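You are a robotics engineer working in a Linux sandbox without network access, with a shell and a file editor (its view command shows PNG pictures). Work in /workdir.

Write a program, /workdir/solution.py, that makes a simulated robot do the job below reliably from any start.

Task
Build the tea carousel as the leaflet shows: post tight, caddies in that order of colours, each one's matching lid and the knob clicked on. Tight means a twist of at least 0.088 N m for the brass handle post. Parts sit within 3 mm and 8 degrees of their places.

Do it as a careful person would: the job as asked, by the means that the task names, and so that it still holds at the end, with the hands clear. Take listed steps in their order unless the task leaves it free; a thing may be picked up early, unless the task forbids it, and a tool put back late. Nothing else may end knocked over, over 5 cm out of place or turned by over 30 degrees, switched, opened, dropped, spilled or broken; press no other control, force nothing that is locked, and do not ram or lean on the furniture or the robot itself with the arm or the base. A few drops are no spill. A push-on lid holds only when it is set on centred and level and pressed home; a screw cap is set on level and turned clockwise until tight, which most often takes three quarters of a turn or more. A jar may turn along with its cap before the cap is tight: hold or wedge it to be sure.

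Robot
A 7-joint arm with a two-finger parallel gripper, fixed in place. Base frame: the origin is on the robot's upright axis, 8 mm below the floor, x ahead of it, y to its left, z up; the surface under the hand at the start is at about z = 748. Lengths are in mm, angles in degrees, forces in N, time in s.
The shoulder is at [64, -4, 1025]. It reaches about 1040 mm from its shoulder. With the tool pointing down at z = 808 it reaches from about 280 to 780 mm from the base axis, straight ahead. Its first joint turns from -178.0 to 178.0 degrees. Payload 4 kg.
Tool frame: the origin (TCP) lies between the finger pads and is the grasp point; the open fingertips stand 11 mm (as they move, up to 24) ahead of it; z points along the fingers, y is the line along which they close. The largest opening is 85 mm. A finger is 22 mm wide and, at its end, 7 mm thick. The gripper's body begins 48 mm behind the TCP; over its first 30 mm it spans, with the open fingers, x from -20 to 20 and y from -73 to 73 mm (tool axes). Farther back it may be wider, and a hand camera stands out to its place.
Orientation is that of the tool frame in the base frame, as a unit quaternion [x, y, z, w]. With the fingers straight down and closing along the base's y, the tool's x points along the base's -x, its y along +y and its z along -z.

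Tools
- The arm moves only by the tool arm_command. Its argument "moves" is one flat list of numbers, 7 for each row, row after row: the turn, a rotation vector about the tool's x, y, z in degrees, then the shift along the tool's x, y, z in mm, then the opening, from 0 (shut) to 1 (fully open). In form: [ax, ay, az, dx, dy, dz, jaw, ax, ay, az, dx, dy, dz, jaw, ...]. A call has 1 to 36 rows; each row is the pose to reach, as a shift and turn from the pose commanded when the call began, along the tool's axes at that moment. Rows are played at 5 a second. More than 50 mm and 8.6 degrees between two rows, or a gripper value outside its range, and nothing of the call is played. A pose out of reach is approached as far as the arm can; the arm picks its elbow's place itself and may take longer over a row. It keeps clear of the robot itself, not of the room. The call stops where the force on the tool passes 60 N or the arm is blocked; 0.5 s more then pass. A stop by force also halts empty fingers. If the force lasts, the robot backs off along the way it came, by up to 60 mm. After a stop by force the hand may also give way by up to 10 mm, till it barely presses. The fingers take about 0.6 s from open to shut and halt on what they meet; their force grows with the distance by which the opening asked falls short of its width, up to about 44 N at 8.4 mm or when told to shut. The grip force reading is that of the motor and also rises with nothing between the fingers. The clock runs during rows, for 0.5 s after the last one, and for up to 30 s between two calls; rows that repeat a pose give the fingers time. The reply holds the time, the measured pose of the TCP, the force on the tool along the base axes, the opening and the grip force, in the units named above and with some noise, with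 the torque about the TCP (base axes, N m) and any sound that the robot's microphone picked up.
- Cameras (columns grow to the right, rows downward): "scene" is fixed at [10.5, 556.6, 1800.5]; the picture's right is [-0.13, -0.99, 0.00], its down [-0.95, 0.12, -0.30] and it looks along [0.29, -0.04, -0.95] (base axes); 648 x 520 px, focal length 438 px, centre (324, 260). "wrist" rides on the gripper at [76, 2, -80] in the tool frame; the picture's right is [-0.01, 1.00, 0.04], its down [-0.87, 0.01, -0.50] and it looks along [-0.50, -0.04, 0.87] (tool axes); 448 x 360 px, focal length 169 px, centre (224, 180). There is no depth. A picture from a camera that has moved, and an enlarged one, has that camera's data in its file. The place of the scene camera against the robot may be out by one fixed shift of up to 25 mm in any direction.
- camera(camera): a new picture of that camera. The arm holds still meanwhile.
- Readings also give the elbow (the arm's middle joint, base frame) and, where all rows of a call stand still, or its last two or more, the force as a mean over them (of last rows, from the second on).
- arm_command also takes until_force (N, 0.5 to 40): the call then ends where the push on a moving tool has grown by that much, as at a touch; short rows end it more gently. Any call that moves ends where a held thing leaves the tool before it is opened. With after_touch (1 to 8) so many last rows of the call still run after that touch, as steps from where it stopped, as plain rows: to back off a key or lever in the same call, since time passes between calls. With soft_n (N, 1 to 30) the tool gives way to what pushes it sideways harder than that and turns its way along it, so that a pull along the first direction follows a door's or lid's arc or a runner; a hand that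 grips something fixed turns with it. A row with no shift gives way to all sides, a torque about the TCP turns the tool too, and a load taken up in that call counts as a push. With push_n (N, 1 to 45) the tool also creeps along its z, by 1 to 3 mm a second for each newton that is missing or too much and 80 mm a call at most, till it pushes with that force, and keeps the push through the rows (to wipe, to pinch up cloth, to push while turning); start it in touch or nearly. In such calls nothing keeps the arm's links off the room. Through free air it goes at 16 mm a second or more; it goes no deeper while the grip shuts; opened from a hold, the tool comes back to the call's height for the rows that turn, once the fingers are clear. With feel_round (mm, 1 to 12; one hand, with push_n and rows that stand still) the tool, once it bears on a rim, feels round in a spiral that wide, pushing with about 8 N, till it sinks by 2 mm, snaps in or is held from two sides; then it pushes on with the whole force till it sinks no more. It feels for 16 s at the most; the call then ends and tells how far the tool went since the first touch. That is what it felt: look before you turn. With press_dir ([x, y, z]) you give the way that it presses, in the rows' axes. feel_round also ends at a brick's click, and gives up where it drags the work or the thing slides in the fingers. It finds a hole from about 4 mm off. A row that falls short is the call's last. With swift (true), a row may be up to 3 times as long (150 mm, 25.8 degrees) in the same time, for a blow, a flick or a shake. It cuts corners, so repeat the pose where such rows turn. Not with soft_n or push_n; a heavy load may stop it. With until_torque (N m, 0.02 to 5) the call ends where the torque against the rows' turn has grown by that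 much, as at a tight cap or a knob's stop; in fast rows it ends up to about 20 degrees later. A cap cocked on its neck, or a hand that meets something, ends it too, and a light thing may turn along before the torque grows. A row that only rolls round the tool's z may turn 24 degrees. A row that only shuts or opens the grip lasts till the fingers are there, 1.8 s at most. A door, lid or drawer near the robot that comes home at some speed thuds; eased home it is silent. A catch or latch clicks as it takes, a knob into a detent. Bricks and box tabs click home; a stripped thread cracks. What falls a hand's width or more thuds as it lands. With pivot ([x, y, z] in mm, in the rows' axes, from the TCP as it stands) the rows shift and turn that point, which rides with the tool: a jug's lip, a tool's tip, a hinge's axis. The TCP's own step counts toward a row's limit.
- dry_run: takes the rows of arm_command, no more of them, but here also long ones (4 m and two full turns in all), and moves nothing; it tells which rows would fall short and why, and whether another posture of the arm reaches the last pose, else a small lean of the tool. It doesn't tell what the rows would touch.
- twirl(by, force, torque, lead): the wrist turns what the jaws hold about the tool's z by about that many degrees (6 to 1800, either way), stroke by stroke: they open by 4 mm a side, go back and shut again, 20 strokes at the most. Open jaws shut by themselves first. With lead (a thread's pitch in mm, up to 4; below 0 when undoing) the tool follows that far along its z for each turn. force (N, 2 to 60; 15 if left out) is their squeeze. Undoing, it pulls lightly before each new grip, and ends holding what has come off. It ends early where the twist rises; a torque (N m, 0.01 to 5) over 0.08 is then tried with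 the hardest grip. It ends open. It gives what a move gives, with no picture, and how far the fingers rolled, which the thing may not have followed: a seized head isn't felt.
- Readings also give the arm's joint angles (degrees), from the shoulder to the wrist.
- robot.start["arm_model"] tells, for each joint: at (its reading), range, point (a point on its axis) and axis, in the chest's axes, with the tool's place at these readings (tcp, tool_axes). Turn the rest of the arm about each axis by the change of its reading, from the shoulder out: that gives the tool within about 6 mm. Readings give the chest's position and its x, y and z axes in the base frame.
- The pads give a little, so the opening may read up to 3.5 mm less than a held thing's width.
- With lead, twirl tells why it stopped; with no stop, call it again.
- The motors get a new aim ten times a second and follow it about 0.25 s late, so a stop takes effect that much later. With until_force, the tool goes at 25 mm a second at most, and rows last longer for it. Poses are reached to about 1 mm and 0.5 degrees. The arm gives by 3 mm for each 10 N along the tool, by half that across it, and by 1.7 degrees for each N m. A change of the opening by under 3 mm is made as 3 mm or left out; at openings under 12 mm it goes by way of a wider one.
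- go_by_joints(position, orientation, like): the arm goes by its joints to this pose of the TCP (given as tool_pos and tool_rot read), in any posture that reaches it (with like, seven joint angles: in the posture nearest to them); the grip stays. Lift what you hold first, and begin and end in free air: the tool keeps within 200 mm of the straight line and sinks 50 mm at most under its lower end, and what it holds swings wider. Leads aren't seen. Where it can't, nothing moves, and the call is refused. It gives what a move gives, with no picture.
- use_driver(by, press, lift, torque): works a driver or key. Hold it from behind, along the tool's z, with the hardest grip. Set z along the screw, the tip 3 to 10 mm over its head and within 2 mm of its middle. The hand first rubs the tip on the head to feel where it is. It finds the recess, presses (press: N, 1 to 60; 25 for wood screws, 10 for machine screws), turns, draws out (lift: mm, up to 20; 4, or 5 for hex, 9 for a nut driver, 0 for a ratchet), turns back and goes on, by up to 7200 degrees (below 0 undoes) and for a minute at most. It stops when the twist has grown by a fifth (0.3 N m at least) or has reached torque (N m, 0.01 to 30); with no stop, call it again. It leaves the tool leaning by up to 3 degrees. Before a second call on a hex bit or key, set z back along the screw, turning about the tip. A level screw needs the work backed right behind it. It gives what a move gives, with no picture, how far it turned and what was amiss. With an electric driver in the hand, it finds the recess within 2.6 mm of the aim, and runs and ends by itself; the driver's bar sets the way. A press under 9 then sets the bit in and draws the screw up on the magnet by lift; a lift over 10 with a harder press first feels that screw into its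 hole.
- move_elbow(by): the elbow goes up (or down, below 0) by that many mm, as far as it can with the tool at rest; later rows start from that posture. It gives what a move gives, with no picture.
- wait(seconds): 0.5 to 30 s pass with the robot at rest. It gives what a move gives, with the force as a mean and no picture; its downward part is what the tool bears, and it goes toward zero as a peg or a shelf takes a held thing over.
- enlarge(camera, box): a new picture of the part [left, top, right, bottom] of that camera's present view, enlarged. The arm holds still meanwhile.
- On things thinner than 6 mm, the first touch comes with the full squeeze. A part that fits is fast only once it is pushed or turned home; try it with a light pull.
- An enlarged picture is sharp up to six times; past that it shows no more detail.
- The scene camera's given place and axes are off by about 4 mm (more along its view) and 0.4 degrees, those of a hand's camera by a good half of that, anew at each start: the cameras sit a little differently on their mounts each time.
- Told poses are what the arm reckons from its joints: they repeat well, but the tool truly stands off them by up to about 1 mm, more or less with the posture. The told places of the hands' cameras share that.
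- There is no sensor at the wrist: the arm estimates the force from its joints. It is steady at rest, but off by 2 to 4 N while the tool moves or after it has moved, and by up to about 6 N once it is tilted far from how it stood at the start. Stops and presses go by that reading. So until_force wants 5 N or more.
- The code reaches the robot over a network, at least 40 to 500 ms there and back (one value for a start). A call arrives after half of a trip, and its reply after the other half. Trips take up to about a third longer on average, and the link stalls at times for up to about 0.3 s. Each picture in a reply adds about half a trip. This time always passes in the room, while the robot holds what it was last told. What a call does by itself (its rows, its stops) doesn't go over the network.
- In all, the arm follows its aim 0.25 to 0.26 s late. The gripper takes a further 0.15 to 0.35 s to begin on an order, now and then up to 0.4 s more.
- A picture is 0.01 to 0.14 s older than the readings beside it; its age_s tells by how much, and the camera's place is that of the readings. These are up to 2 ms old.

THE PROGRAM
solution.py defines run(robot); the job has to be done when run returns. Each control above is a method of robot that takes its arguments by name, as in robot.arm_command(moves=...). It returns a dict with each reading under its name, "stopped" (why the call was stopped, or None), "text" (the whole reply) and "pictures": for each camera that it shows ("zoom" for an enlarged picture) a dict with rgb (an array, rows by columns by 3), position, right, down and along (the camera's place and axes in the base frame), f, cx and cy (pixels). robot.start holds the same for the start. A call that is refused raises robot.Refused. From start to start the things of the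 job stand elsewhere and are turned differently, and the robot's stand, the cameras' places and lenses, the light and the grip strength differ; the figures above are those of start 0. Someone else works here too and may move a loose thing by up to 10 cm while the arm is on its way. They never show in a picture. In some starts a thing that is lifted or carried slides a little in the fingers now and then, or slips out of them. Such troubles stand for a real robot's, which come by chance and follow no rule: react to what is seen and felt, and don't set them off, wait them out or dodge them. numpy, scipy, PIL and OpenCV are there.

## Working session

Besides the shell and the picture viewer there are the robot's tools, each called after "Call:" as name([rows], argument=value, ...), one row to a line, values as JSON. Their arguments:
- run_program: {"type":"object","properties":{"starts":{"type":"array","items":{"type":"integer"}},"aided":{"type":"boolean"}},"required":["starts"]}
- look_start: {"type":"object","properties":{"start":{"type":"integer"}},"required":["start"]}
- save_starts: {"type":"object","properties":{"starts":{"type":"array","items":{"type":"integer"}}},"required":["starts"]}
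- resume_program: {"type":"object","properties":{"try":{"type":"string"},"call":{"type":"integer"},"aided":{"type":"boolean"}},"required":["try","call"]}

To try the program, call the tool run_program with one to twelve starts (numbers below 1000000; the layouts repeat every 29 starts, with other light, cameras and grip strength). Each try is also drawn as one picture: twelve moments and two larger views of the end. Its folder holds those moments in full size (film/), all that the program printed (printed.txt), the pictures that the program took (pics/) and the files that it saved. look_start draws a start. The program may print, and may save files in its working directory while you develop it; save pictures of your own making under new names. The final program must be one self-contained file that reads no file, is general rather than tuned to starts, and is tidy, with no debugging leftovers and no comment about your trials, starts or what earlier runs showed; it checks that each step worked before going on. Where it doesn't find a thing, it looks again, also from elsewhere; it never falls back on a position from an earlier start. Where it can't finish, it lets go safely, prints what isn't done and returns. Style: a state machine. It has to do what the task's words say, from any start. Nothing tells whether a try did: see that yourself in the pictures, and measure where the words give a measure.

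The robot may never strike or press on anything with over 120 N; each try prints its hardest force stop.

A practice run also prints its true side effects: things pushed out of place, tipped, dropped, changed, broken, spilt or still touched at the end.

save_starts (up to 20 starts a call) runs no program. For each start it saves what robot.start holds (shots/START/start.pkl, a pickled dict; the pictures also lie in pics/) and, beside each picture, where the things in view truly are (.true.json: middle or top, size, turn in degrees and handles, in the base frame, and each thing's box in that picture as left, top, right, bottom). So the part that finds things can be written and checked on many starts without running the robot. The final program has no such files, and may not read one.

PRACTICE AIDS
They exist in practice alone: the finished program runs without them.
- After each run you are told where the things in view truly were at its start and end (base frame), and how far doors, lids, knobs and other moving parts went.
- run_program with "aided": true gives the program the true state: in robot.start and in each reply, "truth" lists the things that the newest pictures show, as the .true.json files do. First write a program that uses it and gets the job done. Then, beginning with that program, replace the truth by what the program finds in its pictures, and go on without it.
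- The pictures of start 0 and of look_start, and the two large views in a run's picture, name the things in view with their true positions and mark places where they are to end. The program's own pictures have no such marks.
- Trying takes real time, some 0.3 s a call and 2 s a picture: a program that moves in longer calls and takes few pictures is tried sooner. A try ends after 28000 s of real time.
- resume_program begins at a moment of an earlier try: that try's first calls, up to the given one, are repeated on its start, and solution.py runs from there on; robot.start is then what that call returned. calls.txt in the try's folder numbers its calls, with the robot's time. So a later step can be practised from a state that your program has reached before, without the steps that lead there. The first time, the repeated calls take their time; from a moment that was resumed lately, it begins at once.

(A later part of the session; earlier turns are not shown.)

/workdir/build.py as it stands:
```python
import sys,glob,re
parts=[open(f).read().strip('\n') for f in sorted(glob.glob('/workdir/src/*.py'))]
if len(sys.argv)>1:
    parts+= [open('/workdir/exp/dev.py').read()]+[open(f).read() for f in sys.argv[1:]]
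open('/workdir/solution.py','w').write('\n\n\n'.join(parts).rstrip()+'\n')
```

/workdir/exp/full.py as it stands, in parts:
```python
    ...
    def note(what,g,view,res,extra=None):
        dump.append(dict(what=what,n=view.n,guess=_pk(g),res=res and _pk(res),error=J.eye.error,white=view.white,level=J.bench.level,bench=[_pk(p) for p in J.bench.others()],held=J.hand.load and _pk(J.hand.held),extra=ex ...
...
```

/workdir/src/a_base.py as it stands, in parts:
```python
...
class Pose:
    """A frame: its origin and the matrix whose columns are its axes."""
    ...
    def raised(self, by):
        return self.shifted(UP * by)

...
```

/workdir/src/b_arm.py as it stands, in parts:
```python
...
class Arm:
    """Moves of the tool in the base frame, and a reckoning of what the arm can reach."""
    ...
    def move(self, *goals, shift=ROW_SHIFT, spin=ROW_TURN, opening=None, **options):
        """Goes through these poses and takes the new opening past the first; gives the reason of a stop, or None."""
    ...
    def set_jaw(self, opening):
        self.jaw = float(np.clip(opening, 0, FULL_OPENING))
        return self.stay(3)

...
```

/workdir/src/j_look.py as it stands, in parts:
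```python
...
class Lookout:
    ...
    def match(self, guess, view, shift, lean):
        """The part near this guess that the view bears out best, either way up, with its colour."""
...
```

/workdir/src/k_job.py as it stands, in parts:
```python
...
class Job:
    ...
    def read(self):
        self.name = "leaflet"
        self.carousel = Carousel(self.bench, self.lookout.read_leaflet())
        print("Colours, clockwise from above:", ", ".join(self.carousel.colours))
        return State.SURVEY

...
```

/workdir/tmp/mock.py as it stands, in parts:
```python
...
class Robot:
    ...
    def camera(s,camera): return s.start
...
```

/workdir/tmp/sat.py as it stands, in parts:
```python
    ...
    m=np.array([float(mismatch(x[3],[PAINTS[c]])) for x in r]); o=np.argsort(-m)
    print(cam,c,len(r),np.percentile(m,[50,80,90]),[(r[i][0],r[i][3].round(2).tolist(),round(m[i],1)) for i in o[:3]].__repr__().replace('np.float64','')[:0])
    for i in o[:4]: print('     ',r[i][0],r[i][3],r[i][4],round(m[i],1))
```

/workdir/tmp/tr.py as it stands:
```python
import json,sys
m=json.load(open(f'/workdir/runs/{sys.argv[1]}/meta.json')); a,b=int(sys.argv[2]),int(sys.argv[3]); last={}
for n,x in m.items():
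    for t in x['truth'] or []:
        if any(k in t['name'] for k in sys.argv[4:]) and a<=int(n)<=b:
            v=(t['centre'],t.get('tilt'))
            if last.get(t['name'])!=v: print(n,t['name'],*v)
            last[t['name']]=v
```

```bash
cd /workdir && cat tmp/mkres.py; cat exp/toend.py; cat src/b_arm.py; grep -n "t=189\|189[0-9]\." runs/026_start58/calls.txt | head
```

```text
# usage: mkres.py run_start call [extra exp files]  -> dev solution that restores the job's state
import sys,pickle,re,subprocess,numpy as np
d='/workdir/runs/'+sys.argv[1]; n=int(sys.argv[2]); r=[x for x in pickle.load(open(d+'/dump.pkl','rb')) if x['n']<=n][-1]
name=[l for l in open(d+'/log.txt') if l.startswith('# STATE') and int(l.split(' n ')[1].split()[0])<=n][-1]; name=' '.join(name.split(' n ')[0].split()[3:])
cols=re.search('above: (.*)',open(d+'/printed.txt').read()).group(1).split(', ')
S=dict(error=r['error'].tolist(),white=r['white'].tolist(),level=r['level'],name=name,cols=cols,bench=[(k,p.tolist(),R.tolist(),float(s),c) for k,p,R,s,c,q in r['bench']+[r['res'] or r['guess']]])
open('/workdir/exp/state.py','w').write('\nSAVED='+repr(S)+'''
def restore(J):
    S=SAVED; B=J.bench; L=J.lookout; J.eye.error=np.array(S['error']); J.eye.white=np.array(S['white']); B.level=S['level']
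    for k,p,R,s,c in S['bench']: q=Part(k,Pose(np.array(p),np.array(R)),s,c); B.add(q); B.note_board(q)
    C=J.carousel=Carousel(B,S['cols']); J.name=S['name']; J.done=C.steps[:C.steps.index(J.name)]; B.mounted+=J.done
    f=B.parts['foot']; L.middle,L.size,J.site=f.pose.p,f.size,f.pose.p
    B.note_board(f.at(f.pose.shifted(compass(J.arm.bearing(f.pose.p)+80)*190)))
    L.overview(); a=C.anchor
    seen=max((try_fit(a.at(a.pose.shifted([x,y,0])),L.scene,(),(8,8,20),.3) for x,y in product((-15,0,15),repeat=2)),key=evidence); seen=try_fit(seen,L.scene,(),(3,3,12),.3)
    L.scene_error=a.pose.p-seen.pose.p; L.scene.pose=L.scene.pose.shifted(L.scene_error); print(L.read_leaflet(),L.scene_error)
    L.find_missing(False); return PREPARE(J)
Job.measure=restore
_li=Lookout.__init__
def _init(s,hand,eye): hand.arm.robot.start['pictures']=hand.arm.robot.camera(camera='scene')['pictures']; _li(s,hand,eye)
Lookout.__init__=_init
def PREPARE(J): return State.CHOOSE
def DEV_STOP(J,st): return SAVED['name'] in J.done or sum(v for k,v in J.tries.items() if isinstance(k,str))>=5
''')
subprocess.run(['python3','build.py','exp/full.py','exp/state.py',*sys.argv[3:]]); print(name)

def DEV_STOP(J,st): return sum(v for k,v in J.tries.items() if isinstance(k,str))>=7
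# ---------------------------------------------------------------- the arm

FULL_OPENING = 85.0
ROW_SHIFT, ROW_TURN, MOST_ROWS = 45.0, 8.0, 36


class Arm:
    """Moves of the tool in the base frame, and a reckoning of what the arm can reach."""

    def __init__(self, robot):
        self.robot = robot
        self.clicked = False
        self.note(robot.start)
        self.jaw = min(self.width, FULL_OPENING)
        model = robot.start["arm_model"]
        points = np.array(model["point"]) + robot.start["chest position"]
        tcp = np.array(model["tcp"]) + robot.start["chest position"]
        self.shoulder = np.array([points[0][0], points[0][1], points[1][2]])
        self.upper = length(points[3] - points[1])
        self.fore = length(points[5] - points[3])
        self.hand = length(tcp - points[5])

    def note(self, reading):
        self.reading = reading
        self.pose = Pose(np.array(reading["tool_pos"], float), Rotation.from_quat(reading["tool_rot"]).as_matrix())
        self.width = float(reading["gripper_width"])
        self.force = np.array(reading.get("mean force", reading["force"]), float)
        self.twist = float(reading["moment"][2])
        self.roll = float(reading["joint angles"][6])
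        sounds = " ".join(line for line in reading.get("text", "").splitlines() if line.startswith("heard"))
        self.clicked |= "snap" in sounds or "click" in sounds

    def call(self, control, **arguments):
        self.note(getattr(self.robot, control)(**arguments))
        return self.reading["stopped"]

    def bearing(self, point):
        return azimuth(point - self.shoulder)

    def wrist(self, pose):
        return pose.p - pose.R[:, 2] * self.hand

    def within_reach(self, pose):
        """The pose, drawn in toward the shoulder as far as the arm's length demands."""
        to_wrist = self.wrist(pose) - self.shoulder
        most = np.sqrt(max((self.upper + self.fore - 3.0) ** 2 - to_wrist[2] ** 2, 1.0))
        return pose.shifted(-unit(flat(to_wrist)) * max(0.0, length(flat(to_wrist)) - most))

    def joints(self, pose):
        """Rough joint angles for this pose with the elbow up, or None where it is too far."""
        to_wrist = self.wrist(pose) - self.shoulder
        span = length(to_wrist)
        if not abs(self.upper - self.fore) < span < self.upper + self.fore:
            return None
        out = unit(flat(to_wrist))
        side = np.array([-out[1], out[0], 0.0])
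        at_shoulder = np.arccos((self.upper ** 2 + span ** 2 - self.fore ** 2) / (2 * self.upper * span))
        at_elbow = np.arccos((span ** 2 - self.upper ** 2 - self.fore ** 2) / (2 * self.upper * self.fore))
        pitch = np.arccos(to_wrist[2] / span) - at_shoulder
        forearm = out * np.sin(pitch + at_elbow) + UP * np.cos(pitch + at_elbow)
        under = out * np.cos(pitch + at_elbow) - UP * np.sin(pitch + at_elbow)
        x, y, z = pose.R.T
        twist = np.arctan2(z @ side, z @ under)
        hinge = side * np.cos(twist) - under * np.sin(twist)
        bend = np.arccos(np.clip(z @ forearm, -1, 1))
        roll = np.arctan2(x @ hinge, -y @ hinge)
        return np.degrees([np.arctan2(out[1], out[0]), pitch, 0.0, at_elbow, -twist, bend, roll])

    def strain(self, pose):
        """0 for an easy pose, more near the arm's limits, infinite beyond them."""
        q = self.joints(pose)
        if q is None or not (13 < q[3] < 138 and 12 < q[5] < 112 and abs(q[4]) < 140 and abs(q[6]) < 153):
            return np.inf
        return (max(0, 35 - q[3]) / 15 + max(0, 30 - q[5]) / 15 + max(0, q[5] - 100) / 15
                + max(0, abs(q[4]) - 90) / 40 + max(0, abs(q[6]) - 125) / 25)

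    def between(self, a, b, shift=ROW_SHIFT, spin=ROW_TURN):
        """Poses from a (left out) to b on a straight line, never rolling through the wrist's stop."""
        (head_a, lean_a), (head_b, lean_b) = heading_and_lean(a.R), heading_and_lean(b.R)
        roll = wrap(head_b - head_a)

        def path(shares):
            return [self.within_reach(Pose(a.p + (b.p - a.p) * t,
                                           attitude(head_a + roll * t, lean_a + (lean_b - lean_a) * t)))
                    for t in shares]

        wrist = np.unwrap([q[6] for q in map(self.joints, path(np.linspace(0, 1, 13))) if q is not None], period=360)
        if len(wrist) and abs(wrist[-1]) > 180:
            roll -= 360 * np.sign(wrist[-1])
        tipped = length(lean_b - lean_a)
        rows = max(length(b.p - a.p) / shift, (np.hypot(roll, tipped) + 0.4 * min(abs(roll), tipped)) / spin)
        steps = [0.3] if rows <= 0.3 else [0.3, 0.3] if rows <= 0.6 else [0.4, *[1.0] * int(np.ceil(rows - 0.8)), 0.4]
        return path(np.cumsum(steps) / np.sum(steps))

    def move(self, *goals, shift=ROW_SHIFT, spin=ROW_TURN, opening=None, **options):
        """Goes through these poses and takes the new opening past the first; gives the reason of a stop, or None."""
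        steps, last = [], self.pose
        for goal in goals:
            steps += [(pose, self.jaw) for pose in self.between(last, goal, shift, spin)]
            last, self.jaw = goal, self.jaw if opening is None else min(opening, FULL_OPENING)
        steps += [(last, self.jaw)] * 2
        for first in range(0, len(steps) - 1, MOST_ROWS - 1):
            moves = [float(v) for pose, jaw in steps[first:first + MOST_ROWS]
                     for v in (*turn_vector(self.pose.R.T @ pose.R), *self.pose.inward(pose.p), jaw / FULL_OPENING)]
            stopped = self.call("arm_command", moves=moves, **options)
            if stopped:
                return stopped
        return None

    def go(self, *goals, **options):
        """A move through free air, which has to arrive."""
        stopped = self.move(*goals, **options)
        if not stopped and not self.is_at(goals[-1], 1.5):
            stopped = self.move(goals[-1])
        if stopped or not self.is_at(goals[-1], 4.0):
            raise Setback(stopped or "the arm fell short of its aim")

    def is_at(self, pose, tolerance):
        return max(length(pose.p - self.pose.p), length(turn_vector(self.pose.R.T @ pose.R))) < tolerance

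    def stay(self, count=2, **options):
        return self.call("arm_command", moves=[0, 0, 0, 0, 0, 0, self.jaw / FULL_OPENING] * count, **options)

    def set_jaw(self, opening):
        self.jaw = float(np.clip(opening, 0, FULL_OPENING))
        return self.stay(3)

    def roll_by(self, angle, advance=0.0, step=22.0):
        """Rolls about the tool's own axis, clockwise as seen from the wrist, and goes along it meanwhile."""
        count = int(abs(angle) / step) + 1
        moves = [float(v) for t in np.arange(1, count + 1) / count
                 for v in (0, 0, angle * t, 0, 0, advance * t, self.jaw / FULL_OPENING)]
        return self.call("arm_command", moves=moves)

706:706 1890.9 s arm_command
707:707 1893.0 s arm_command
708:708 1894.9 s arm_command
709:709 1896.9 s arm_command
```

```bash
cd /workdir && python3 - <<'E'
import json
m=json.load(open('runs/026_start58/meta.json'))['693']; print(m['pos'],m['rot'])
open('exp/x58.py','w').write('''
def run(robot):
    arm=Arm.__new__(Arm); arm.robot=robot; arm.clicked=False; arm.note(robot.start); arm.jaw=0.0
    arm.shoulder=np.array([64,-4,1025.]); arm.upper=500; arm.fore=500; arm.hand=280
    arm.joints=lambda p:None
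    def look(w):
        r=robot.camera(camera='wrist'); print(w,arm.pose.p,arm.force,arm.width,arm.clicked,[(t['name'],t['centre'],t['foot_top_z'],t['tilt']) for t in r['truth'] if 'blue' in t['name'] or 'white caddy lid' in t['name']]); arm.clicked=False
    top=arm.pose; G=Pose(np.array([312.2,602.1,863.3]),Rotation.from_quat(%r).as_matrix())
    def pull():
        arm.move(top.raised(15)); arm.set_jaw(54); arm.move(G.raised(40)); arm.move(G,shift=5); arm.set_jaw(0); arm.move(G.raised(10),shift=3); look('lifted')
        arm.move(G,shift=3,until_force=7); arm.set_jaw(52); arm.move(G.raised(45)); look('back')
    look('start'); pull()
    arm.move(top.raised(10)); arm.set_jaw(0); arm.move(top.raised(-20),shift=2.5,until_force=7); look('touch')
    for _ in range(6):
        arm.move(arm.pose.raised(-3)); look('press')
    arm.move(top); look('pressed'); pull()
''' % m['rot'])
E
python3 build.py exp/x58.py
```

```text
[312.2, 601.5, 888.8] [0.132, 0.983, 0.018, -0.129]
```

Call:
resume_program(try="026_start58", call=709, aided=true)

```text
start 58: the program ran to its end; ended at 1970 s after 41 calls; force stops 0; side effects: none; picture: runs/030_start58/film.png
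truly, at the start (base frame, mm): marble carousel foot middle [368.0, 583.0, 797.0], turned -176.0 degrees; steel bearing middle [20.0, 633.0, 761.0], turned 129.0 degrees; wooden turntable middle [153.0, 723.0, 778.0], turned 165.0 degrees; red tea caddy middle [671.0, 335.0, 776.0], turned -25.0 degrees; yellow tea caddy middle [258.0, 384.0, 785.0], turned 28.0 degrees; green tea caddy middle [482.0, 267.0, 785.0], turned 81.0 degrees; blue tea caddy middle [536.0, 324.0, 785.0], turned -169.0 degrees; white tea caddy middle [445.0, 149.0, 776.0], turned -165.0 degrees; black tea caddy middle [494.0, 522.0, 785.0], turned 54.0 degrees; brass handle post middle [72.0, 581.0, 768.0], turned 57.0 degrees; wooden knob middle [146.0, 520.0, 771.0], turned 82.0 degrees; red caddy lid middle [404.0, 326.0, 764.0], turned -16.0 degrees; yellow caddy lid middle [175.0, 433.0, 764.0], turned 35.0 degrees; green caddy lid middle [284.0, 307.0, 764.0], turned 60.0 degrees; blue caddy lid middle [417.0, 465.0, 764.0], turned 115.0 degrees; white caddy lid middle [327.0, 300.0, 764.0], turned 21.0 degrees
truly, at the end (base frame, mm): wooden turntable middle [369.0, 585.0, 804.0], turned 43.0 degrees; red tea caddy middle [425.0, 567.0, 819.0], turned -176.0 degrees; yellow tea caddy middle [413.0, 625.0, 819.0], turned 111.0 degrees; green tea caddy middle [356.0, 643.0, 819.0], turned 123.0 degrees; blue tea caddy middle [314.0, 602.0, 819.0], turned -70.0 degrees; white tea caddy middle [326.0, 546.0, 819.0], turned 122.0 degrees; black tea caddy middle [382.0, 528.0, 819.0], turned 169.0 degrees; brass handle post middle [369.0, 585.0, 863.0], turned 101.0 degrees; wooden knob middle [369.0, 585.0, 906.0], turned -174.0 degrees; red caddy lid middle [425.0, 567.0, 845.0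], turned -123.0 degrees; yellow caddy lid middle [413.0, 625.0, 845.0], turned -117.0 degrees; green caddy lid middle [356.0, 643.0, 845.0], turned -2.0 degrees; blue caddy lid middle [314.0, 602.0, 847.0], turned 160.0 degrees; white caddy lid middle [326.0, 546.0, 845.0], turned -9.0 degrees; black caddy lid middle [382.0, 528.0, 845.0], turned 46.0 degrees; tea carousel board middle [289.0, 522.0, 752.0], turned -46.0 degrees
 caddy lid', [326.0, 545.0, 845.0], [838.0, 853.0], 0)]
touch [311.7 601.5 877.2] [ 2.44 -0.76  2.85] 0.0 False [('blue tea caddy', [312.0, 603.0, 819.0], [791.0, 847.0], 0), ('blue caddy lid', [313.0, 603.0, 846.0], [839.0, 854.0], 0), ('white caddy lid', [326.0, 546.0, 845.0], [838.0, 853.0], 0)]
press [311.7 602.3 876.9] [ 1.72 -1.76  7.27] 0.0 False [('blue tea caddy', [313.0, 603.0, 819.0], [790.0, 847.0], 1), ('blue caddy lid', [313.0, 603.0, 846.0], [838.0, 854.0], 1), ('white caddy lid', [325.0, 546.0, 845.0], [838.0, 853.0], 1)]
press [311.7 602.5 876.7] [ 1.63 -1.44 11.08] 0.0 False [('blue tea caddy', [313.0, 603.0, 818.0], [790.0, 847.0], 1), ('blue caddy lid', [313.0, 604.0, 846.0], [838.0, 853.0], 1), ('white caddy lid', [325.0, 546.0, 845.0], [837.0, 853.0], 1)]
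press [311.6 603.1 876.5] [ 1.28 -1.87 14.74] 0.0 False [('blue tea caddy', [313.0, 604.0, 818.0], [789.0, 847.0], 1), ('blue caddy lid', [313.0, 604.0, 845.0], [838.0, 853.0], 1), ('white caddy lid', [324.0, 547.0, 845.0], [837.0, 853.0], 1)]
press [311.3 603.5 876.1] [ 0.17 -1.59 16.78] 0.0 False [('blue tea caddy', [313.0, 604.0, 818.0], [789.0, 847.0], 2), ('blue caddy lid', [313.0, 605.0, 845.0], [837.0, 853.0], 2), ('white caddy lid', [324.0, 547.0, 845.0], [837.0, 853.0], 2)]
press [311.4 603.7 876. ] [ 0.22 -1.49 20.61] 0.0 False [('blue tea caddy', [314.0, 605.0, 818.0], [788.0, 847.0], 2), ('blue caddy lid', [313.0, 605.0, 845.0], [837.0, 853.0], 2), ('white caddy lid', [323.0, 548.0, 845.0], [837.0, 853.0], 2)]
press [311.7 604.6 875.8] [-0.11 -2.29 24.47] 0.0 False [('blue tea caddy', [314.0, 605.0, 818.0], [788.0, 847.0], 2), ('blue caddy lid', [313.0, 606.0, 845.0], [837.0, 853.0], 2), ('white caddy lid', [323.0, 548.0, 845.0], [837.0, 853.0], 2)]
pressed [312.6 599.2 877.5] [ 0.59 -0.08  2.18] 0.0 False [('blue tea caddy', [313.0, 601.0, 819.0], [791.0, 847.0], 0), ('blue caddy lid', [314.0, 601.0, 846.0], [839.0, 854.0], 0), ('white caddy lid', [326.0, 546.0, 845.0], [838.0, 853.0], 0)]
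lifted [311.6 602.8 872.5] [-0.26 -0.79 -1.67] 43.2 False [('blue tea caddy', [313.0, 602.0, 827.0], [799.0, 856.0], 0), ('blue caddy lid', [313.0, 602.0, 855.0], [847.0, 862.0], 0), ('white caddy lid', [326.0, 546.0, 845.0], [838.0, 853.0], 0)]
back [312.4 602.2 908.1] [ 2.77 -0.75 -1.2 ] 52.0 False [('blue tea caddy', [314.0, 602.0, 819.0], [791.0, 847.0], 0), ('blue caddy lid', [314.0, 602.0, 847.0], [839.0, 854.0], 0), ('white caddy lid', [326.0, 546.0, 845.0], [838.0, 853.0], 0)]
```

```bash
cd /workdir && head -3 runs/030_start58/printed.txt | cut -c1-260; tmp/say 026_start73 'STATE|SETB' | head -50 | cut -c1-150
```

```text
start [312.3 601.8 894.9] [ 2.22  1.05 -0.37] 0.0 False [('blue tea caddy', [312.0, 602.0, 819.0], [791.0, 847.0], 0), ('blue caddy lid', [313.0, 602.0, 847.0], [839.0, 854.0], 0), ('white caddy lid', [326.0, 545.0, 845.0], [838.0, 853.0], 0)]
lifted [312.4 601.7 873.4] [ 2.34 -1.29 -1.71] 43.2 False [('blue tea caddy', [313.0, 601.0, 829.0], [801.0, 857.0], 0), ('blue caddy lid', [313.0, 601.0, 856.0], [849.0, 864.0], 0), ('white caddy lid', [326.0, 545.0, 845.0], [838.0, 853.0], 0)]
back [312.2 601.3 908.1] [ 2.49  0.07 -0.71] 52.0 False [('blue tea caddy', [312.0, 602.0, 819.0], [791.0, 847.0], 0), ('blue caddy lid', [313.0, 602.0, 847.0], [839.0, 854.0], 0), ('white caddy lid', [326.0, 545.0, 845.0], [838.0, 853.0], 0)]
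MEASURE foot n 1 t 0.0 real 0
READ foot n 25 t 64.0 real 241
SURVEY leaflet n 25 t 64.0 real 243
SEARCH leaflet n 77 t 200.6 real 475
CHOOSE leaflet n 89 t 215.5 real 491
PICK red caddy n 89 t 215.5 real 491
LIFT red caddy n 94 t 232.3 real 504
PUT_ASIDE red caddy n 96 t 234.2 real 507
CHOOSE red caddy n 104 t 256.2 real 532
PICK post n 104 t 256.2 real 532
LIFT post n 108 t 269.7 real 541
PUT_ASIDE post n 110 t 271.6 real 544
CHOOSE post n 119 t 294.5 real 568
PICK foot n 119 t 294.5 real 568
PULL foot n 123 t 304.4 real 576
CHOOSE foot n 128 t 315.3 real 592
PICK bearing n 128 t 315.3 real 592
LIFT bearing n 133 t 331.9 real 606
MOUNT bearing n 135 t 333.8 real 608
CHECK bearing n 145 t 353.6 real 630
CHOOSE bearing n 148 t 358.4 real 634
PICK turntable n 148 t 358.4 real 634
LIFT turntable n 153 t 371.8 real 645
SETBACK LIFT turntable stopped in row 4: the arm was blocked; the commanded pose is now the measured one
RECOVER turntable n 155 t 375.7 real 650
SEARCH turntable n 163 t 392.7 real 662
CHOOSE turntable n 175 t 405.1 real 674
PICK turntable n 175 t 405.1 real 674
LIFT turntable n 179 t 419.1 real 685
SETBACK LIFT turntable stopped in row 4: the arm was blocked; the commanded pose is now the measured one
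RECOVER turntable n 181 t 423.0 real 691
SEARCH turntable n 189 t 441.3 real 705
CHOOSE turntable n 201 t 453.7 real 716
PICK turntable n 201 t 453.7 real 716
LIFT turntable n 206 t 469.6 real 728
SETBACK LIFT turntable the arm fell short of its aim
RECOVER turntable n 208 t 473.0 real 733
SEARCH turntable n 216 t 489.9 real 746
CHOOSE turntable n 228 t 502.3 real 758
PICK turntable n 228 t 502.3 real 758
LIFT turntable n 233 t 517.7 real 769
SETBACK LIFT turntable stopped in row 4: the arm was blocked; the commanded pose is now the measured one
RECOVER turntable n 235 t 521.7 real 774
SEARCH turntable n 243 t 539.6 real 789
CHOOSE turntable n 255 t 552.1 real 801
PICK turntable n 255 t 552.1 real 801
LIFT turntable n 260 t 567.6 real 812
MOUNT turntable n 263 t 571.0 real 817
CHECK turntable n 273 t 593.2 real 842
CHOOSE turntable n 276 t 596.0 real 845
```

```bash
cd /workdir; tmp/calls 026_start73 148 163 260 | cut -c1-250; tmp/calls 026_start73 204 208 200| cut -c1-200;  tmp/calls 026_start73 257 264 200| cut -c1-200; tmp/say 026_start73 | sed -n '/PICK turntable n 148/,/MOUNT turntable/p' | grep "plan\|refit"; cat src/h_plan.py
```

```text
149 m21} t 364.9 p [149.7,801.5,847.3] F [0.04,-0.07,1.26] Mz 0.1 w 45.2 0.3 q [84,66,-5,36,10,56,-14] 
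151 m14,uf7.0} t 368.8 p [149.2,800.2,796.3] F [-0.03,-0.37,2.29] Mz 0.14 w 45.2 0.0 q [84,68,-5,40,10,50,-15] 
152 m3} t 370.1 p [149.1,800.3,795.4] F [-0.49,0.51,1.37] Mz 0.06 w 45.2 0.0 q [84,68,-4,41,10,49,-15] 
153 m3} t 371.8 p [149.4,800.3,795.1] F [-1.2,0.19,1.33] Mz 0.29 w 32.0 37.7 q [84,68,-4,41,10,49,-15] 
154 m6} t 373.7 p [149.5,795.6,799.0] F [-0.54,0.33,-6.8] Mz 0.11 w 32.0 38.1 q [84,68,-5,40,10,52,-15] 
155 m4} t 375.7 p [148.4,794.1,799.3] F [-0.76,-0.59,-6.3] Mz -0.06 w 32.0 37.5 q [84,68,-4,39,10,53,-15] [stops so far: 1,stopped in row 4: the arm was blocked; the commanded pose is now the measured one]
156 m4} t 378.0 p [148.2,793.2,796.8] F [-0.67,-0.42,-5.59] Mz 0.02 w 32.0 38.1 q [84,68,-4,39,10,53,-15] [stops so far: 1]
157 m4,uf7.0} t 379.4 p [148.3,794.4,797.5] F [-0.07,-0.63,-7.02] Mz 0.06 w 32.0 37.6 q [84,68,-4,39,10,52,-15] [stops so far: 1]
158 m3} t 381.9 p [148.4,794.0,796.6] F [0.13,-0.44,0.07] Mz 0.15 w 37.5 0.1 q [84,68,-4,39,10,52,-15] [stops so far: 1]
159 m7} t 384.0 p [147.8,793.6,837.7] F [0.65,0.71,0.88] Mz -0.05 w 37.5 0.0 q [84,66,-5,37,10,57,-14] [stops so far: 1]
160 m23} t 389.4 p [99.1,716.9,939.8] F [-0.45,0.07,1.24] Mz 0.02 w 85.2 0.1 q [79,57,-29,41,27,75,106] [stops so far: 1]
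162 m9} t 392.7 p [213.9,593.3,950.0] F [0.13,-0.01,0.8] Mz 0.01 w 85.2 0.0 q [62,40,-26,72,21,60,87] [stops so far: 1]
204 m15,uf7.0} t 466.4 p [150.7,792.5,795.5] F [0.51,-0.62,1.23] Mz 0.17 w 45.2 0.0 q [75,69,-15,40,6,52,24] [stops so far: 2]
205 m3} t 467.7 p [151.5,792.4,795.5] F [0.11,-0.07,0.79] Mz 0.08 w 45.2 0.1 q [75,69,-15,41,6,50,24] [stops so far: 2]
206 m3} t 469.6 p [151.2,792.3,795.6] F [-0.31,0.14,1.15] Mz -0.24 w 32.0 37.9 q [75,69,-15,41,5,50,24] [stops so far: 2]
207 m6} t 471.5 p [150.3,788.1,804.1] F [0.56,0.25,-7.38] Mz 0.05 w 32.0 37.6 q [75,68,-16,40,5,53,24] [stops so far: 2]
208 m4} t 473.0 p [150.8,790.1,812.4] F [-0.09,0.18,-6.65] Mz 0.18 w 32.0 38.1 q [75,68,-16,39,5,54,24] [stops so far: 2]
258 m14,uf7.0} t 564.5 p [149.2,791.7,796.1] F [1.19,-0.03,1.1] Mz 0.0 w 46.0 0.0 q [78,67,-12,44,11,47,3] [stops so far: 3]
259 m3} t 565.8 p [149.2,791.7,796.1] F [1.11,-0.18,0.85] Mz 0.01 w 46.0 0.0 q [78,67,-12,44,11,47,3] [stops so far: 3]
260 m3} t 567.6 p [149.7,791.7,796.4] F [0.33,-0.28,0.98] Mz -0.11 w 32.0 37.9 q [78,67,-12,44,11,47,4] [stops so far: 3]
261 m6} t 569.5 p [148.5,787.6,805.7] F [0.22,0.2,-6.53] Mz 0.07 w 32.0 38.5 q [78,67,-13,43,10,50,4] [stops so far: 3]
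262 m4} t 571.0 p [150.0,791.7,820.1] F [0.34,0.07,-6.32] Mz 0.1 w 32.0 37.6 q [78,66,-12,43,11,50,4] [stops so far: 3]
264 m17} t 575.9 p [283.8,642.0,922.7] F [-1.12,-0.29,-5.06] Mz -0.15 w 32.0 37.5 q [50,60,-36,41,9,79,80] [stops so far: 3]
plan 3.3 (((-22.5),0),22,45)
refit 150 turntable [150.8,804.9,749.8] t0.1 q0.62 e911 d [0.2,-0.4,-0.1] |[-0.2,-0.1,-0.4] t0
plan 3.3 (((-22.5),0),22,45)
refit 177 turntable [149.7,798.1,749.8] t0.0 q0.60 e868 d [-0.6,-0.3,-0.2] |[-0.3,-0.9,-0.4] t0
plan 3.3 (((-22.5),0),22,45)
refit 203 turntable [150.0,796.8,749.5] t0.1 q0.60 e878 d [-0.2,0.2,-0.8] |[-0.0,-0.3,-0.7] t0
plan 3.3 (((-22.5),0),22,45)
refit 230 turntable [150.6,802.3,749.7] t0.1 q0.62 e943 d [-0.2,-0.2,-0.2] |[-0.3,-0.7,-0.6] t0
plan 3.3 (((-22.5),0),22,45)
refit 257 turntable [149.5,796.2,749.9] t0.0 q0.61 e915 d [-0.2,-0.0,0.1] |[-0.6,-0.8,-0.4] t0
refit 263 turntable [150.0,796.2,773.7] t0.4 q0.64 e793 d [0.2,0.2,0.2] |[-0.1,0.1,-0.5] t0

# ---------------------------------------------------------------- planning

@dataclass(frozen=True)
class Hold:
    """Where the pads take a part: at this height and diameter, so far behind their tips, on this stretch of it."""
    height: float
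    diameter: float
    depth: float
    stretch: tuple


HOLDS = {"foot": [Hold(55, 10.6, 17, (20, 72))],
         "bearing": [Hold(4, 52, 4, (0, 8))],
         "turntable": [Hold(32, 30, 11, (8, 44)), Hold(35, 30, 8, (8, 44))],
         "post": [Hold(52, 20, 17, (20, 70)), Hold(48, 20, 8, (20, 70)), Hold(36, 20, 8, (20, 70))],
         "knob": [Hold(20, 34, 10, (16, 25))],
         "caddy": [Hold(40, 44, 10, (0, 50)), Hold(45, 44, 6, (0, 50)), Hold(30, 44, 12, (0, 50))],
         "lid": [Hold(7, 46, 6, (0, 13.5))]}
RELEASE_PLAY = 6.0
MOST_LEAN = 56.0
TRAVEL_HEIGHT = 74.0


@dataclass
class Grip:
    """A pose of the tool on a part, with the width between the pads and the opening to come with."""
    tool: Pose
    width: float
    family: tuple = ()  # grips of one family differ only by a turn about the part's axis
    opening: float = FULL_OPENING

    @property
    def way_out(self):
        """Straight up, as far as the pads allow."""
        closing = self.tool.R[:, 1]
        return unit(UP - closing * closing[2])

    def tips(self):
        y, z = self.width / 2 + 7, fingertip(self.width)
        return self.tool.outward([(11 * a, y * b, z) for a in (-1, 1) for b in (-1, 1)])


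def lean_of(tool):
    return angle_between(tool.R[:, 2], -UP)


def lying_axes(part):
    """How a lying part is easiest to stand up: nearly across x, the way from the robot."""
    return [turn(compass(way + 90.0) * (95 if part.kind == "post" else 90)) @ UP for way in (115, -115)]


def side_grips(part):
    """The ways to hold the part across its axis, each with a cost for how little of it the pads get."""
    first, second = across(part.axis)
    frame = Pose(part.pose.p, np.column_stack([first, second, part.axis]))
    standing = abs(part.axis[2]) > 0.7
    upward = part.axis * np.sign(part.axis[2]) if standing else first
    underside = np.min(part.hull() @ upward)
    for hold, pitch, roll in product(HOLDS[part.kind], np.arange(-180, 180, 7.5), range(0, 360, 15)):
        R = frame.R @ turn(UP * roll) @ turn([0, pitch, 0]) @ np.diag([1.0, -1.0, -1.0])
        if -R[2, 2] < np.cos(np.radians(MOST_LEAN)) or abs(R[2, 1]) > 0.42:
            continue
        width, site = hold.diameter * part.size, part.on_axis(hold.height)
        toward_low_corner = np.clip(20 * R[:, 0] @ upward, -5, 5) * (standing and part.height < 20)
        grip = Grip(Pose(site + R @ [toward_low_corner, 0, hold.depth - fingertip(width)], R), width)
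        floor = underside if standing else site @ upward - width / 2 + 1.0
        sunk = max(0.0, floor + 1.3 - np.min(grip.tips() @ upward))
        grip.tool = grip.tool.shifted(grip.way_out * sunk / (grip.way_out @ upward))
        grip.family = hold, pitch, round(sunk)
        heights = np.arange(*hold.stretch, 0.25)[:, None] * part.size
        x, _, z = grip.tool.inward(part.pose.p + heights * part.axis).T
        contact = np.sum((np.abs(x) < 10) & (z < fingertip(width)) & (z > fingertip(width) - 36)) * 0.25 * part.size
        if contact > 2.4:
            yield 10 / contact + 3 * abs(R[2, 1]) + 3 * abs(R[:, 0] @ upward) * standing, grip


def end_grips(part):
    """The ways to hold a lying part from end to end, for when it has rolled against something."""
    if abs(part.axis[2]) < 0.25 and part.height < FULL_OPENING - 15:
        for way, lean in product((1, -1), np.arange(-52.5, 53, 7.5)):
            y, z = part.axis * way, turn(part.axis * lean) @ -across(part.axis)[0]
            tool = Pose(part.middle + z * (2 - fingertip(part.height)), np.column_stack([np.cross(y, z), y, z]))
            yield 5.0, Grip(tool, part.height, ("ends", way))


class Planner:
    """Chooses poses of the tool that the arm reaches with ease and that leave the hand room."""

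    def __init__(self, arm, eye, bench):
        self.arm, self.eye, self.bench = arm, eye, bench

    def effort(self, tool, rise=50.0):
        return max(self.arm.strain(tool), self.arm.strain(tool.raised(rise))) + (lean_of(tool) / 40) ** 2

    def landing(self, part, grip, goals, most_lean=MOST_LEAN):
        """The cost, and the goal and pose of the tool, at which the part in this grip is best let go."""
        def tip_height(goal, tool):
            return replace(grip, tool=tool).tips()[:, 2].min() - goal.lowest

        def surcharge(way):
            lowest_tool = way[1].raised(max(0, 6 - tip_height(*way)))
            return self.bench.crowding(lowest_tool, grip.width + RELEASE_PLAY, [part.name]) + 4 * self.hidden(*way)

        in_part = part.pose.inverse() @ grip.tool
        in_part = in_part.turned(-UP * azimuth(in_part.R[:, 1]), 0)
        options = []
        for (rank, goal), roll in product(enumerate(goals), range(0, 360, 15)):
            tool = goal.pose @ in_part.turned(UP * roll, 0)
            drop = max(0.0, -2.5 - tip_height(goal, tool))
            if lean_of(tool) < most_lean and abs(tool.R[2, 1]) < 0.2 and drop < 5:
                options.append((self.effort(tool) + 0.1 * rank + 3 * drop, (goal, tool)))
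        return cheapest(options, surcharge)

    def hidden(self, part, tool):
        """The share of a part that taller ones hide from the wrist camera while the tool hovers over this pose."""
        hull, eye = part.hull()[::7], self.eye.place(tool.raised(30)).p
        taller = [other for other in self.bench.around(part) if other.top[2] > part.top[2] + 20]
        return sum(other.hides(hull, eye).mean() for other in taller)

    def transfer(self, part, goals, most_lean=MOST_LEAN, failed=()):
        """The cost and the grip with which the part best gets to one of these goals; failed grips are shunned."""
        floor, aside = min(part.lowest, self.bench.level), self.bench.out_from_under(part)
        landings = {}

        def doubt(grip):
            """Whether a grip is like one that failed, or might set a finger on the edge of the board."""
            tips, closing = grip.tips(), grip.tool.R[:, 1]
            alike = sum(abs(closing @ old.tool.R[:, 1]) ** 6 for old in failed if length(grip.tool.p - old.tool.p) < 25)
            if tips[:, 2].min() > self.bench.level - BOARD_THICKNESS / 2:
                return 3 * alike
            return 3 * alike + np.ptp(self.bench.inside_board([part.middle + closing, part.middle - closing]))

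        def surcharge(grip):
            if grip.family not in landings:
                landings[grip.family] = self.landing(part, grip, goals, most_lean)[0]
            if landings[grip.family] == np.inf:
                return np.inf
            crowding, grip.opening = min((self.bench.crowding(grip.tool, grip.width + play), grip.width + play)
                                         for play in (13.0, 7.0))
            if aside.any():
                crowding += self.bench.crowding(grip.tool.shifted(aside), grip.width, [part.name])
            return crowding + landings[grip.family]

        return cheapest([(cost + self.effort(grip.tool) + doubt(grip), grip)
                         for cost, grip in (*side_grips(part), *end_grips(part))
                         if grip.tips()[:, 2].min() > floor + 0.5], surcharge)

    def fingertip_on(self, point, name):
        """A pose that sets the shut fingertips on this point of the named part."""
        bearing, options = self.arm.bearing(point), []
        for heading, lean in product(range(-135, 136, 15), (0, 6, 12, 22, 32)):
            R = attitude(bearing + heading, np.cross(compass(bearing), UP) * lean)
            tips = Grip(Pose(np.zeros(3), R), 0.0).tips()
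            tool = Pose(point - tips[tips[:, 2] < tips[:, 2].min() + 0.2].mean(0), R)
            rolled = length(turn_vector(self.arm.pose.R.T @ R))
            options.append((self.effort(tool, 20.0) + lean / 8 + rolled / 300, tool))
        return cheapest(options, lambda tool: self.bench.crowding(tool, 0.0, [name]))[1]

    def drag(self, part, site):
        """Poses in which the shut fingertips, pressing lightly on a part, slide it into more room near site."""
        hull = part.hull()
        top = flat(part.middle) + UP * (hull[:, 2].max() - 3)

        def crampedness(way):
            room = sum(self.bench.gaps(hull + way * far, [part.name]).min() for far in (5, 20, 40))
            return 0.2 * length(flat(part.middle + way * 40 - site)) - room

        for way in sorted(compass(np.arange(0.0, 360.0, 30.0)), key=crampedness)[:3]:
            tool = self.fingertip_on(top + way * 0.8 * part.radius * (part.height < part.radius), part.name)
            if tool:
                return [tool, tool.shifted(way * 40)]
        return None

    def stroke(self, table, angle):
        """Poses in which the shut fingers, set low between two rings, take the turntable along by this angle."""
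        centre, way, options = table.pose.p, UP * np.sign(angle), []
        notches = azimuth(table.pose.R[:, 0]) + np.arange(30.0, 360.0, 60.0)
        for notch, heading, lean in product(notches, range(0, 360, 30), (0, 20, 28)):
            out = compass(notch)
            R = attitude(notch + heading, np.cross(UP, out) * lean)
            tips = Grip(Pose(np.zeros(3), R), 0.0).tips()
            start = Pose(table.on_axis(11) + out * (77 * table.size - np.min(tips @ out)) - UP * tips[:, 2].min(), R)
            slack = next((gone for gone in range(20)
                          if table.distance(centre + (start.p + tips - centre) @ turn(way * gone).T).min() < 0.5), 20)
            arc = [start.turned(way * gone, centre) for gone in (0, *np.linspace(slack, slack + abs(angle), 8))]
            options.append((max(self.effort(pose, 70.0) for pose in arc) + 0.3 * (heading % 180 > 0), arc))
        return cheapest(options, lambda arc: sum(self.bench.crowding(pose, 0.0, [table.name]) for pose in arc[:2])
                        + max(self.bench.crowding(pose, 0.0, self.bench.mounted) for pose in arc))[1]

    def viewpoint(self, part, shunned=()):
        """A pose from which the wrist camera has a slanting view of the part, unlike the shunned directions."""
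        bearing, hull, around = self.arm.bearing(part.middle), part.hull()[::5], self.bench.around(part)
        options = []
        for heading, lean, further in product(range(-135, 136, 15), (0, 12, 24, 36), (0, 60)):
            R = attitude(bearing + heading, np.cross(compass(bearing), UP) * lean)
            sight = R @ self.eye.told.R[:, 2]
            tool = Pose(part.middle - R @ self.eye.told.p - sight * (165 + 1.3 * part.extent + further), R)
            tool = tool.shifted(sight * max(0.0, self.bench.level + 105 - tool.p[2]) / sight[2])
            rolled = abs(heading - wrap(heading_and_lean(self.arm.pose.R)[0] - self.arm.bearing(self.arm.pose.p)))
            options.append((self.effort(tool, 20.0) + ((angle_between(sight, -UP) - 33) / 15) ** 2 + rolled / 250
                            + further / 100 + sum(2.0 * (angle_between(sight, way) < 35) for way in shunned), tool))

        def surcharge(tool):
            hidden = 1 - self.eye.foresee(tool, FULL_OPENING).shows(hull, around).mean()
            return 4 * self.bench.crowding(tool, FULL_OPENING) + 4 * hidden

        return cheapest(options, surcharge)[1]

    def route(self, goal, points):
        """Poses that lead to goal straight up, across and down, so that these points of the tool frame stay clear."""
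        arm, start = self.arm, self.arm.pose
        for z in np.arange(min(start.p[2], goal.p[2]), max(self.bench.level + 340, goal.p[2] + 1), 14.0):
            a, b = (arm.within_reach(pose.at_height(max(z, pose.p[2]))) for pose in (start, goal))
            stations = [a, b]
            if any(arm.strain(pose) == np.inf and arm.joints(pose)[3] > 20 for pose in arm.between(a, b)):
                halfway = arm.between(a, b)[len(arm.between(a, b)) // 2]
                stations.insert(1, arm.within_reach(Pose(halfway.p, attitude(heading_and_lean(halfway.R)[0]))))
            path = [a] + [pose for leg in zip(stations, stations[1:]) for pose in arm.between(*leg, 22.0, 12.0)]
            clouds = (pose.outward(points) for pose in path)
            if all(cloud[:, 2].min() > self.bench.level + TRAVEL_HEIGHT and self.bench.gaps(cloud).min() > 14
                   for cloud in clouds):
                return [*stations, goal]
        raise Setback("there is no clear way for the hand")
```

```bash
cd /workdir && grep -m3 -n "^154 \|^155 " runs/026_start73/log.txt | cut -c1-400; cat > tmp/lifts.py <<'E'
import re,glob,numpy as np
out=[]
for d in sorted(glob.glob('/workdir/runs/02[16]_*'))+sorted(glob.glob('/workdir/runs/016_*')):
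    L=open(d+'/log.txt').read().split('\n'); C={}
    for l in L:
        m=re.match(r'(\d+) .* p (\[.*?\]) F (\[.*?\]).* q (\[.*?\])',l)
        if m and 'arm_command' in l: C[int(m[1])]=[np.array(eval(m[i])) for i in (2,3,4)]
    for l in L:
        m=re.match(r'# STATE LIFT (.*) n (\d+)',l)
        if m:
            n=int(m[2]); a,b=C.get(n),C.get(n+1)
            if a and b: out.append((round(b[0][2]-a[0][2],1),round(np.hypot(a[0][0]-64,a[0][1]+4)),m[1],round(b[1][2],1),a[2].tolist(),d.split('/')[-1]))
for o in sorted([o for o in out if o[2] in('turntable','foot')],key=lambda o:-o[1]): print(o)
print()
for o in sorted([o for o in out if o[2] not in('turntable','foot')],key=lambda o:-o[1])[:10]: print(o)
E
python3 tmp/lifts.py | sed 's/np.float64//g'
```

```text
224:154 arm_c {'moves': 6} t 373.7 p [149.5, 795.6, 799.0] F [-0.54, 0.33, -6.8] M [-0.01, -0.05, 0.11] w 32.0 38.1 q [84, 68, -5, 40, 10, 52, -15] 
225:155 arm_c {'moves': 4} t 375.7 p [148.4, 794.1, 799.3] F [-0.76, -0.59, -6.3] M [0.06, 0.04, -0.06] w 32.0 37.5 q [84, 68, -4, 39, 10, 53, -15] ['stops so far: 1', 'stopped in row 4: the arm was blocked; the commanded pose is now the measured one']
```

```bash
cd /workdir && sed -i "s/'arm_command' in l/'arm_c' in l/" tmp/lifts.py; python3 tmp/lifts.py | sed 's/np.float64//g'
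```

```text
((3.9), 809, 'turntable', (-6.8), [84, 68, -4, 41, 10, 49, -15], '026_start73')
((2.1), 806, 'turntable', (-5.8), [79, 68, -11, 42, 9, 49, 4], '026_start73')
((4.8), 802, 'turntable', (-6.3), [75, 69, -16, 39, 6, 52, 23], '026_start73')
((8.5), 801, 'turntable', (-7.4), [75, 69, -15, 41, 5, 50, 24], '026_start73')
((9.3), 800, 'turntable', (-6.5), [78, 67, -12, 44, 11, 47, 4], '026_start73')
((26.2), 796, 'turntable', (-4.4), [89, 68, 6, 42, 6, 50, -31], '026_start61')
((24.8), 765, 'turntable', (-1.8), [82, 67, -1, 41, -6, 58, 26], '026_start60')
((26.0), 764, 'turntable', (-3.5), [74, 67, -1, 42, 5, 57, -17], '026_start66')
((25.0), 753, 'turntable', (-4.9), [72, 67, 6, 43, -16, 59, 41], '026_start69')
((25.6), 747, 'turntable', (-5.3), [37, 68, -26, 44, 20, 58, 21], '026_start62')
((24.0), 731, 'turntable', (-2.5), [85, 66, 6, 40, -5, 66, -6], '026_start58')
((25.0), 718, 'turntable', (-2.7), [85, 63, 5, 47, -4, 62, -6], '026_start63')
((24.9), 706, 'turntable', (-6.0), [78, 63, -6, 50, 10, 60, -25], '026_start70')
((24.2), 701, 'turntable', (-5.3), [29, 72, -35, 31, 33, 81, 14], '026_start59')
((24.7), 700, 'turntable', (-2.2), [39, 71, -16, 34, 16, 76, 12], '026_start71')
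((24.2), 690, 'turntable', (-6.6), [82, 68, -25, 41, 24, 74, 67], '026_start65')

((24.5), 776, 'bearing', (-2.6), [98, 70, 0, 39, 2, 56, -9], '026_start61')
((25.0), 769, 'green caddy', (-1.2), [56, 68, -19, 48, 33, 51, -41], '026_start61')
((25.0), 769, 'red caddy', (-1.4), [28, 72, -36, 39, 41, 62, -23], '026_start66')
((24.8), 766, 'red caddy', (0.1), [48, 72, -28, 40, 33, 59, -24], '026_start69')
((24.4), 754, 'white caddy', (-2.0), [10, 74, -55, 44, 62, 67, -33], '026_start66')
((25.2), 745, 'white caddy', (-1.2), [47, 74, -42, 30, 42, 76, -8], '026_start73')
((24.6), 738, 'bearing', (-3.6), [63, 71, -14, 36, 15, 67, -12], '026_start62')
((24.2), 732, 'green caddy', (-2.9), [44, 71, -35, 34, 38, 75, -34], '026_start66')
((25.0), 718, 'bearing', (-1.2), [96, 68, 2, 40, 5, 67, -52], '026_start73')
((25.7), 716, 'bearing', (-1.0), [97, 74, 4, 28, -5, 78, 25], '026_start60')
```

```bash
cd /workdir && tmp/say 026_start73 | sed -n '/TURN green lid/,$p' | cut -c1-140 | head -70
```

```text
TURN green lid n 997 t 2392.1 real 3196
follow 1006 turntable [277.9,644.9,779.6] t0.0 q0.59 e639 d [-1.2,0.6,-0.0] spin -5.9 |[-1.1,-0.1,-0.7] t0
CHOOSE green lid n 1006 t 2426.1 real 3264
PICK green lid n 1006 t 2426.1 real 3264
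plan 5.4 (((-22.5),2),22,63)
plan 2.0 (((0.0),0),0,63)
plan 5.1 (((0.0),0),0,63)
refit 1008 green lid [260.2,485.8,749.8] t0.4 q0.78 e173 d [0.2,0.8,0.4] |[0.3,-0.2,0.1] t0
LIFT green lid n 1010 t 2444.8 real 3283
refit 1012 green lid [260.2,485.7,774.9] t0.5 q0.74 e144 d [0.2,0.0,-0.2] |[0.3,-0.3,0.2] t0
MOUNT green lid n 1012 t 2446.7 real 3287
refit 1014 green lid [211.4,652.6,870.7] t1.6 q0.80 e174 d [-0.2,-0.4,0.3] |[0.2,-0.6,0.0] t1
refit 1014 green caddy [215.3,655.9,788.3] t1.3 q0.30 e16 d [3.8,3.1,0.0] |[14.9,8.4,-2.4] t65
CHECK green lid n 1021 t 2465.6 real 3322
follow 1023 turntable [278.2,645.0,779.6] t0.0 q0.54 e532 d [0.3,0.1,0.0] spin -0.2 |[-0.8,-0.0,-0.6] t0
refit 1024 FAILED green lid
refit 1026 FAILED green lid
refit 1028 FAILED green lid
SETBACK CHECK green lid the green lid does not sit in its place
RECOVER green lid n 1028 t 2482.8 real 3335
id 1033 g0.00 t0 -> green lid [207.9,655.8,843.3] t3.3 q0.09 e-59 d 4.7 |[7.2,8.1,28.7] t66
follow 1035 turntable [279.1,644.8,779.8] t0.0 q0.46 e420 d [0.9,-0.1,0.2] spin -0.0 |[0.1,-0.2,-0.5] t0
refit 1036 FAILED green caddy
refit 1038 FAILED green caddy
refit 1040 FAILED green caddy
SETBACK RECOVER green caddy the green caddy has left its ring
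RECOVER green caddy n 1040 t 2506.2 real 3353
id 1045 g0.00 t0 -> green caddy [205.2,645.9,783.1] t15.4 q0.18 e-48 d 7.2 |[11.8,2.0,-8.7] t66
follow 1047 turntable [278.5,644.9,779.6] t0.0 q0.51 e537 d [-0.6,0.1,-0.2] spin 0.1 |[-0.5,-0.1,-0.7] t0
SEARCH green caddy n 1047 t 2519.6 real 3364
CHOOSE green caddy n 1059 t 2534.2 real 3398
SEARCH green caddy n 1059 t 2534.2 real 3398
id 1075 g0.43 t18 -> white caddy [231.6,591.0,866.0] t177.5 q0.46 e91 d 8.2 |[-5.1,-2.5,12.7] t0
id 1077 g0.46 t177 -> white caddy [239.0,589.8,860.7] t178.1 q0.47 e85 d 8.1 |[0.9,-2.1,7.3] t0
id 1079 g0.47 t178 -> white caddy [241.8,594.5,864.6] t178.9 q0.66 e111 d 6.0 |[3.2,1.8,11.2] t0
id 1081 g0.34 t17 -> green lid [249.7,640.0,803.7] t21.2 q0.17 e-27 d 1.3 |[-0.4,-0.2,-1.5] t90
id 1083 g0.34 t55 -> green caddy [226.7,659.3,810.2] t58.5 q0.36 e77 d 7.4 |[0.2,0.6,4.1] t66
id 1085 g0.36 t59 -> green caddy [226.1,659.5,809.7] t62.6 q0.54 e173 d 3.1 |[-0.9,-0.8,1.6] t66
CHOOSE green caddy n 1108 t 2675.4 real 3520
PICK green caddy n 1108 t 2675.4 real 3520
plan 6.2 (((30.0),0),36,61)
plan 4.0 (((30.0),0),36,61)
plan 5.0 (((7.5),0),8,61)
plan 4.3 (((-60.0),0),6,61)
plan 3.6 (((-45.0),0),45,61)
refit 1110 green caddy [227.9,659.8,810.6] t66.1 q0.53 e204 d [0.1,0.1,0.1] |[-0.3,-0.1,0.7] t66
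LIFT green caddy n 1113 t 2702.5 real 3550
refit 1115 green caddy [227.9,660.8,835.4] t66.1 q0.60 e221 d [0.2,0.1,-0.2] |[-0.0,-0.4,0.5] t66
MOUNT green caddy n 1115 t 2704.4 real 3555
refit 1117 green caddy [212.7,652.1,820.7] t0.2 q0.58 e207 d [0.6,-0.4,-0.2] |[0.7,-0.8,0.0] t0
refit 1117 turntable [279.1,644.8,779.9] t0.1 q0.59 e454 d [0.6,-0.2,0.4] |[0.1,-0.3,-0.3] t0
CHECK green caddy n 1122 t 2723.7 real 3584
follow 1124 turntable [279.1,644.7,780.0] t0.0 q0.55 e595 d [0.6,-0.3,0.4] spin 0.0 |[0.1,-0.3,-0.3] t0
refit 1125 green caddy [211.9,653.2,789.3] t0.0 q0.72 e314 d [-0.7,0.4,0.7] |[-0.1,-0.8,0.7] t0
CHOOSE green caddy n 1125 t 2727.4 real 3589
SEARCH green lid n 1125 t 2727.4 real 3589
CHOOSE green lid n 1163 t 2798.7 real 3646
RETIRE green lid n 1163 t 2798.7 real 3646
REPORT green lid n 1167 t 2805.6 real 3650
END real 3650
```

```bash
cd /workdir && python3 tmp/tr.py 026_start73 560 1020 "green tea caddy" "wooden turntable" "white tea caddy" | awk '$NF>1 || /green/' | cut -c1-100 | tail -40; tmp/say 026_start73 'STATE|SETB' | sed -n '/green caddy/,$p' | grep "TURN\|MOUNT\|PRESS" | cut -c1-60
```

```text
563 green tea caddy [491.0, 263.0, 774.0] 0
602 green tea caddy [492.0, 257.0, 774.0] 0
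782 green tea caddy [492.0, 257.0, 799.0] 0
785 green tea caddy [213.0, 646.0, 854.0] 0
794 green tea caddy [213.0, 646.0, 821.0] 0
802 green tea caddy [236.0, 580.0, 823.0] 65
823 green tea caddy [235.0, 580.0, 823.0] 65
835 green tea caddy [234.0, 580.0, 823.0] 65
843 green tea caddy [318.0, 578.0, 823.0] 65
874 green tea caddy [317.0, 577.0, 823.0] 65
882 green tea caddy [356.0, 653.0, 823.0] 65
915 green tea caddy [356.0, 651.0, 823.0] 65
924 green tea caddy [318.0, 712.0, 823.0] 65
957 green tea caddy [319.0, 711.0, 823.0] 65
965 green tea caddy [235.0, 710.0, 823.0] 65
985 green tea caddy [236.0, 710.0, 823.0] 65
1006 green tea caddy [201.0, 648.0, 823.0] 65
TURN green caddy n 765 t 1824.2 real 2276
MOUNT green caddy n 782 t 1881.4 real 2354
TURN red lid n 795 t 1910.0 real 2390
MOUNT red lid n 810 t 1959.0 real 2474
PRESS red lid n 824 t 1987.8 real 2523
TURN yellow lid n 835 t 2008.8 real 2567
MOUNT yellow lid n 850 t 2053.8 real 2665
PRESS yellow lid n 863 t 2079.0 real 2694
TURN blue lid n 874 t 2101.7 real 2729
MOUNT blue lid n 889 t 2148.6 real 2796
MOUNT blue lid n 891 t 2154.7 real 2803
PRESS blue lid n 903 t 2178.0 real 2829
TURN black lid n 915 t 2200.0 real 2864
MOUNT black lid n 931 t 2250.5 real 2937
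MOUNT black lid n 933 t 2256.9 real 2946
PRESS black lid n 945 t 2275.6 real 2977
TURN white lid n 957 t 2297.4 real 3030
MOUNT white lid n 972 t 2345.4 real 3113
PRESS white lid n 986 t 2370.5 real 3157
TURN green lid n 997 t 2392.1 real 3196
MOUNT green lid n 1012 t 2446.7 real 3287
MOUNT green caddy n 1115 t 2704.4 real 3555
```

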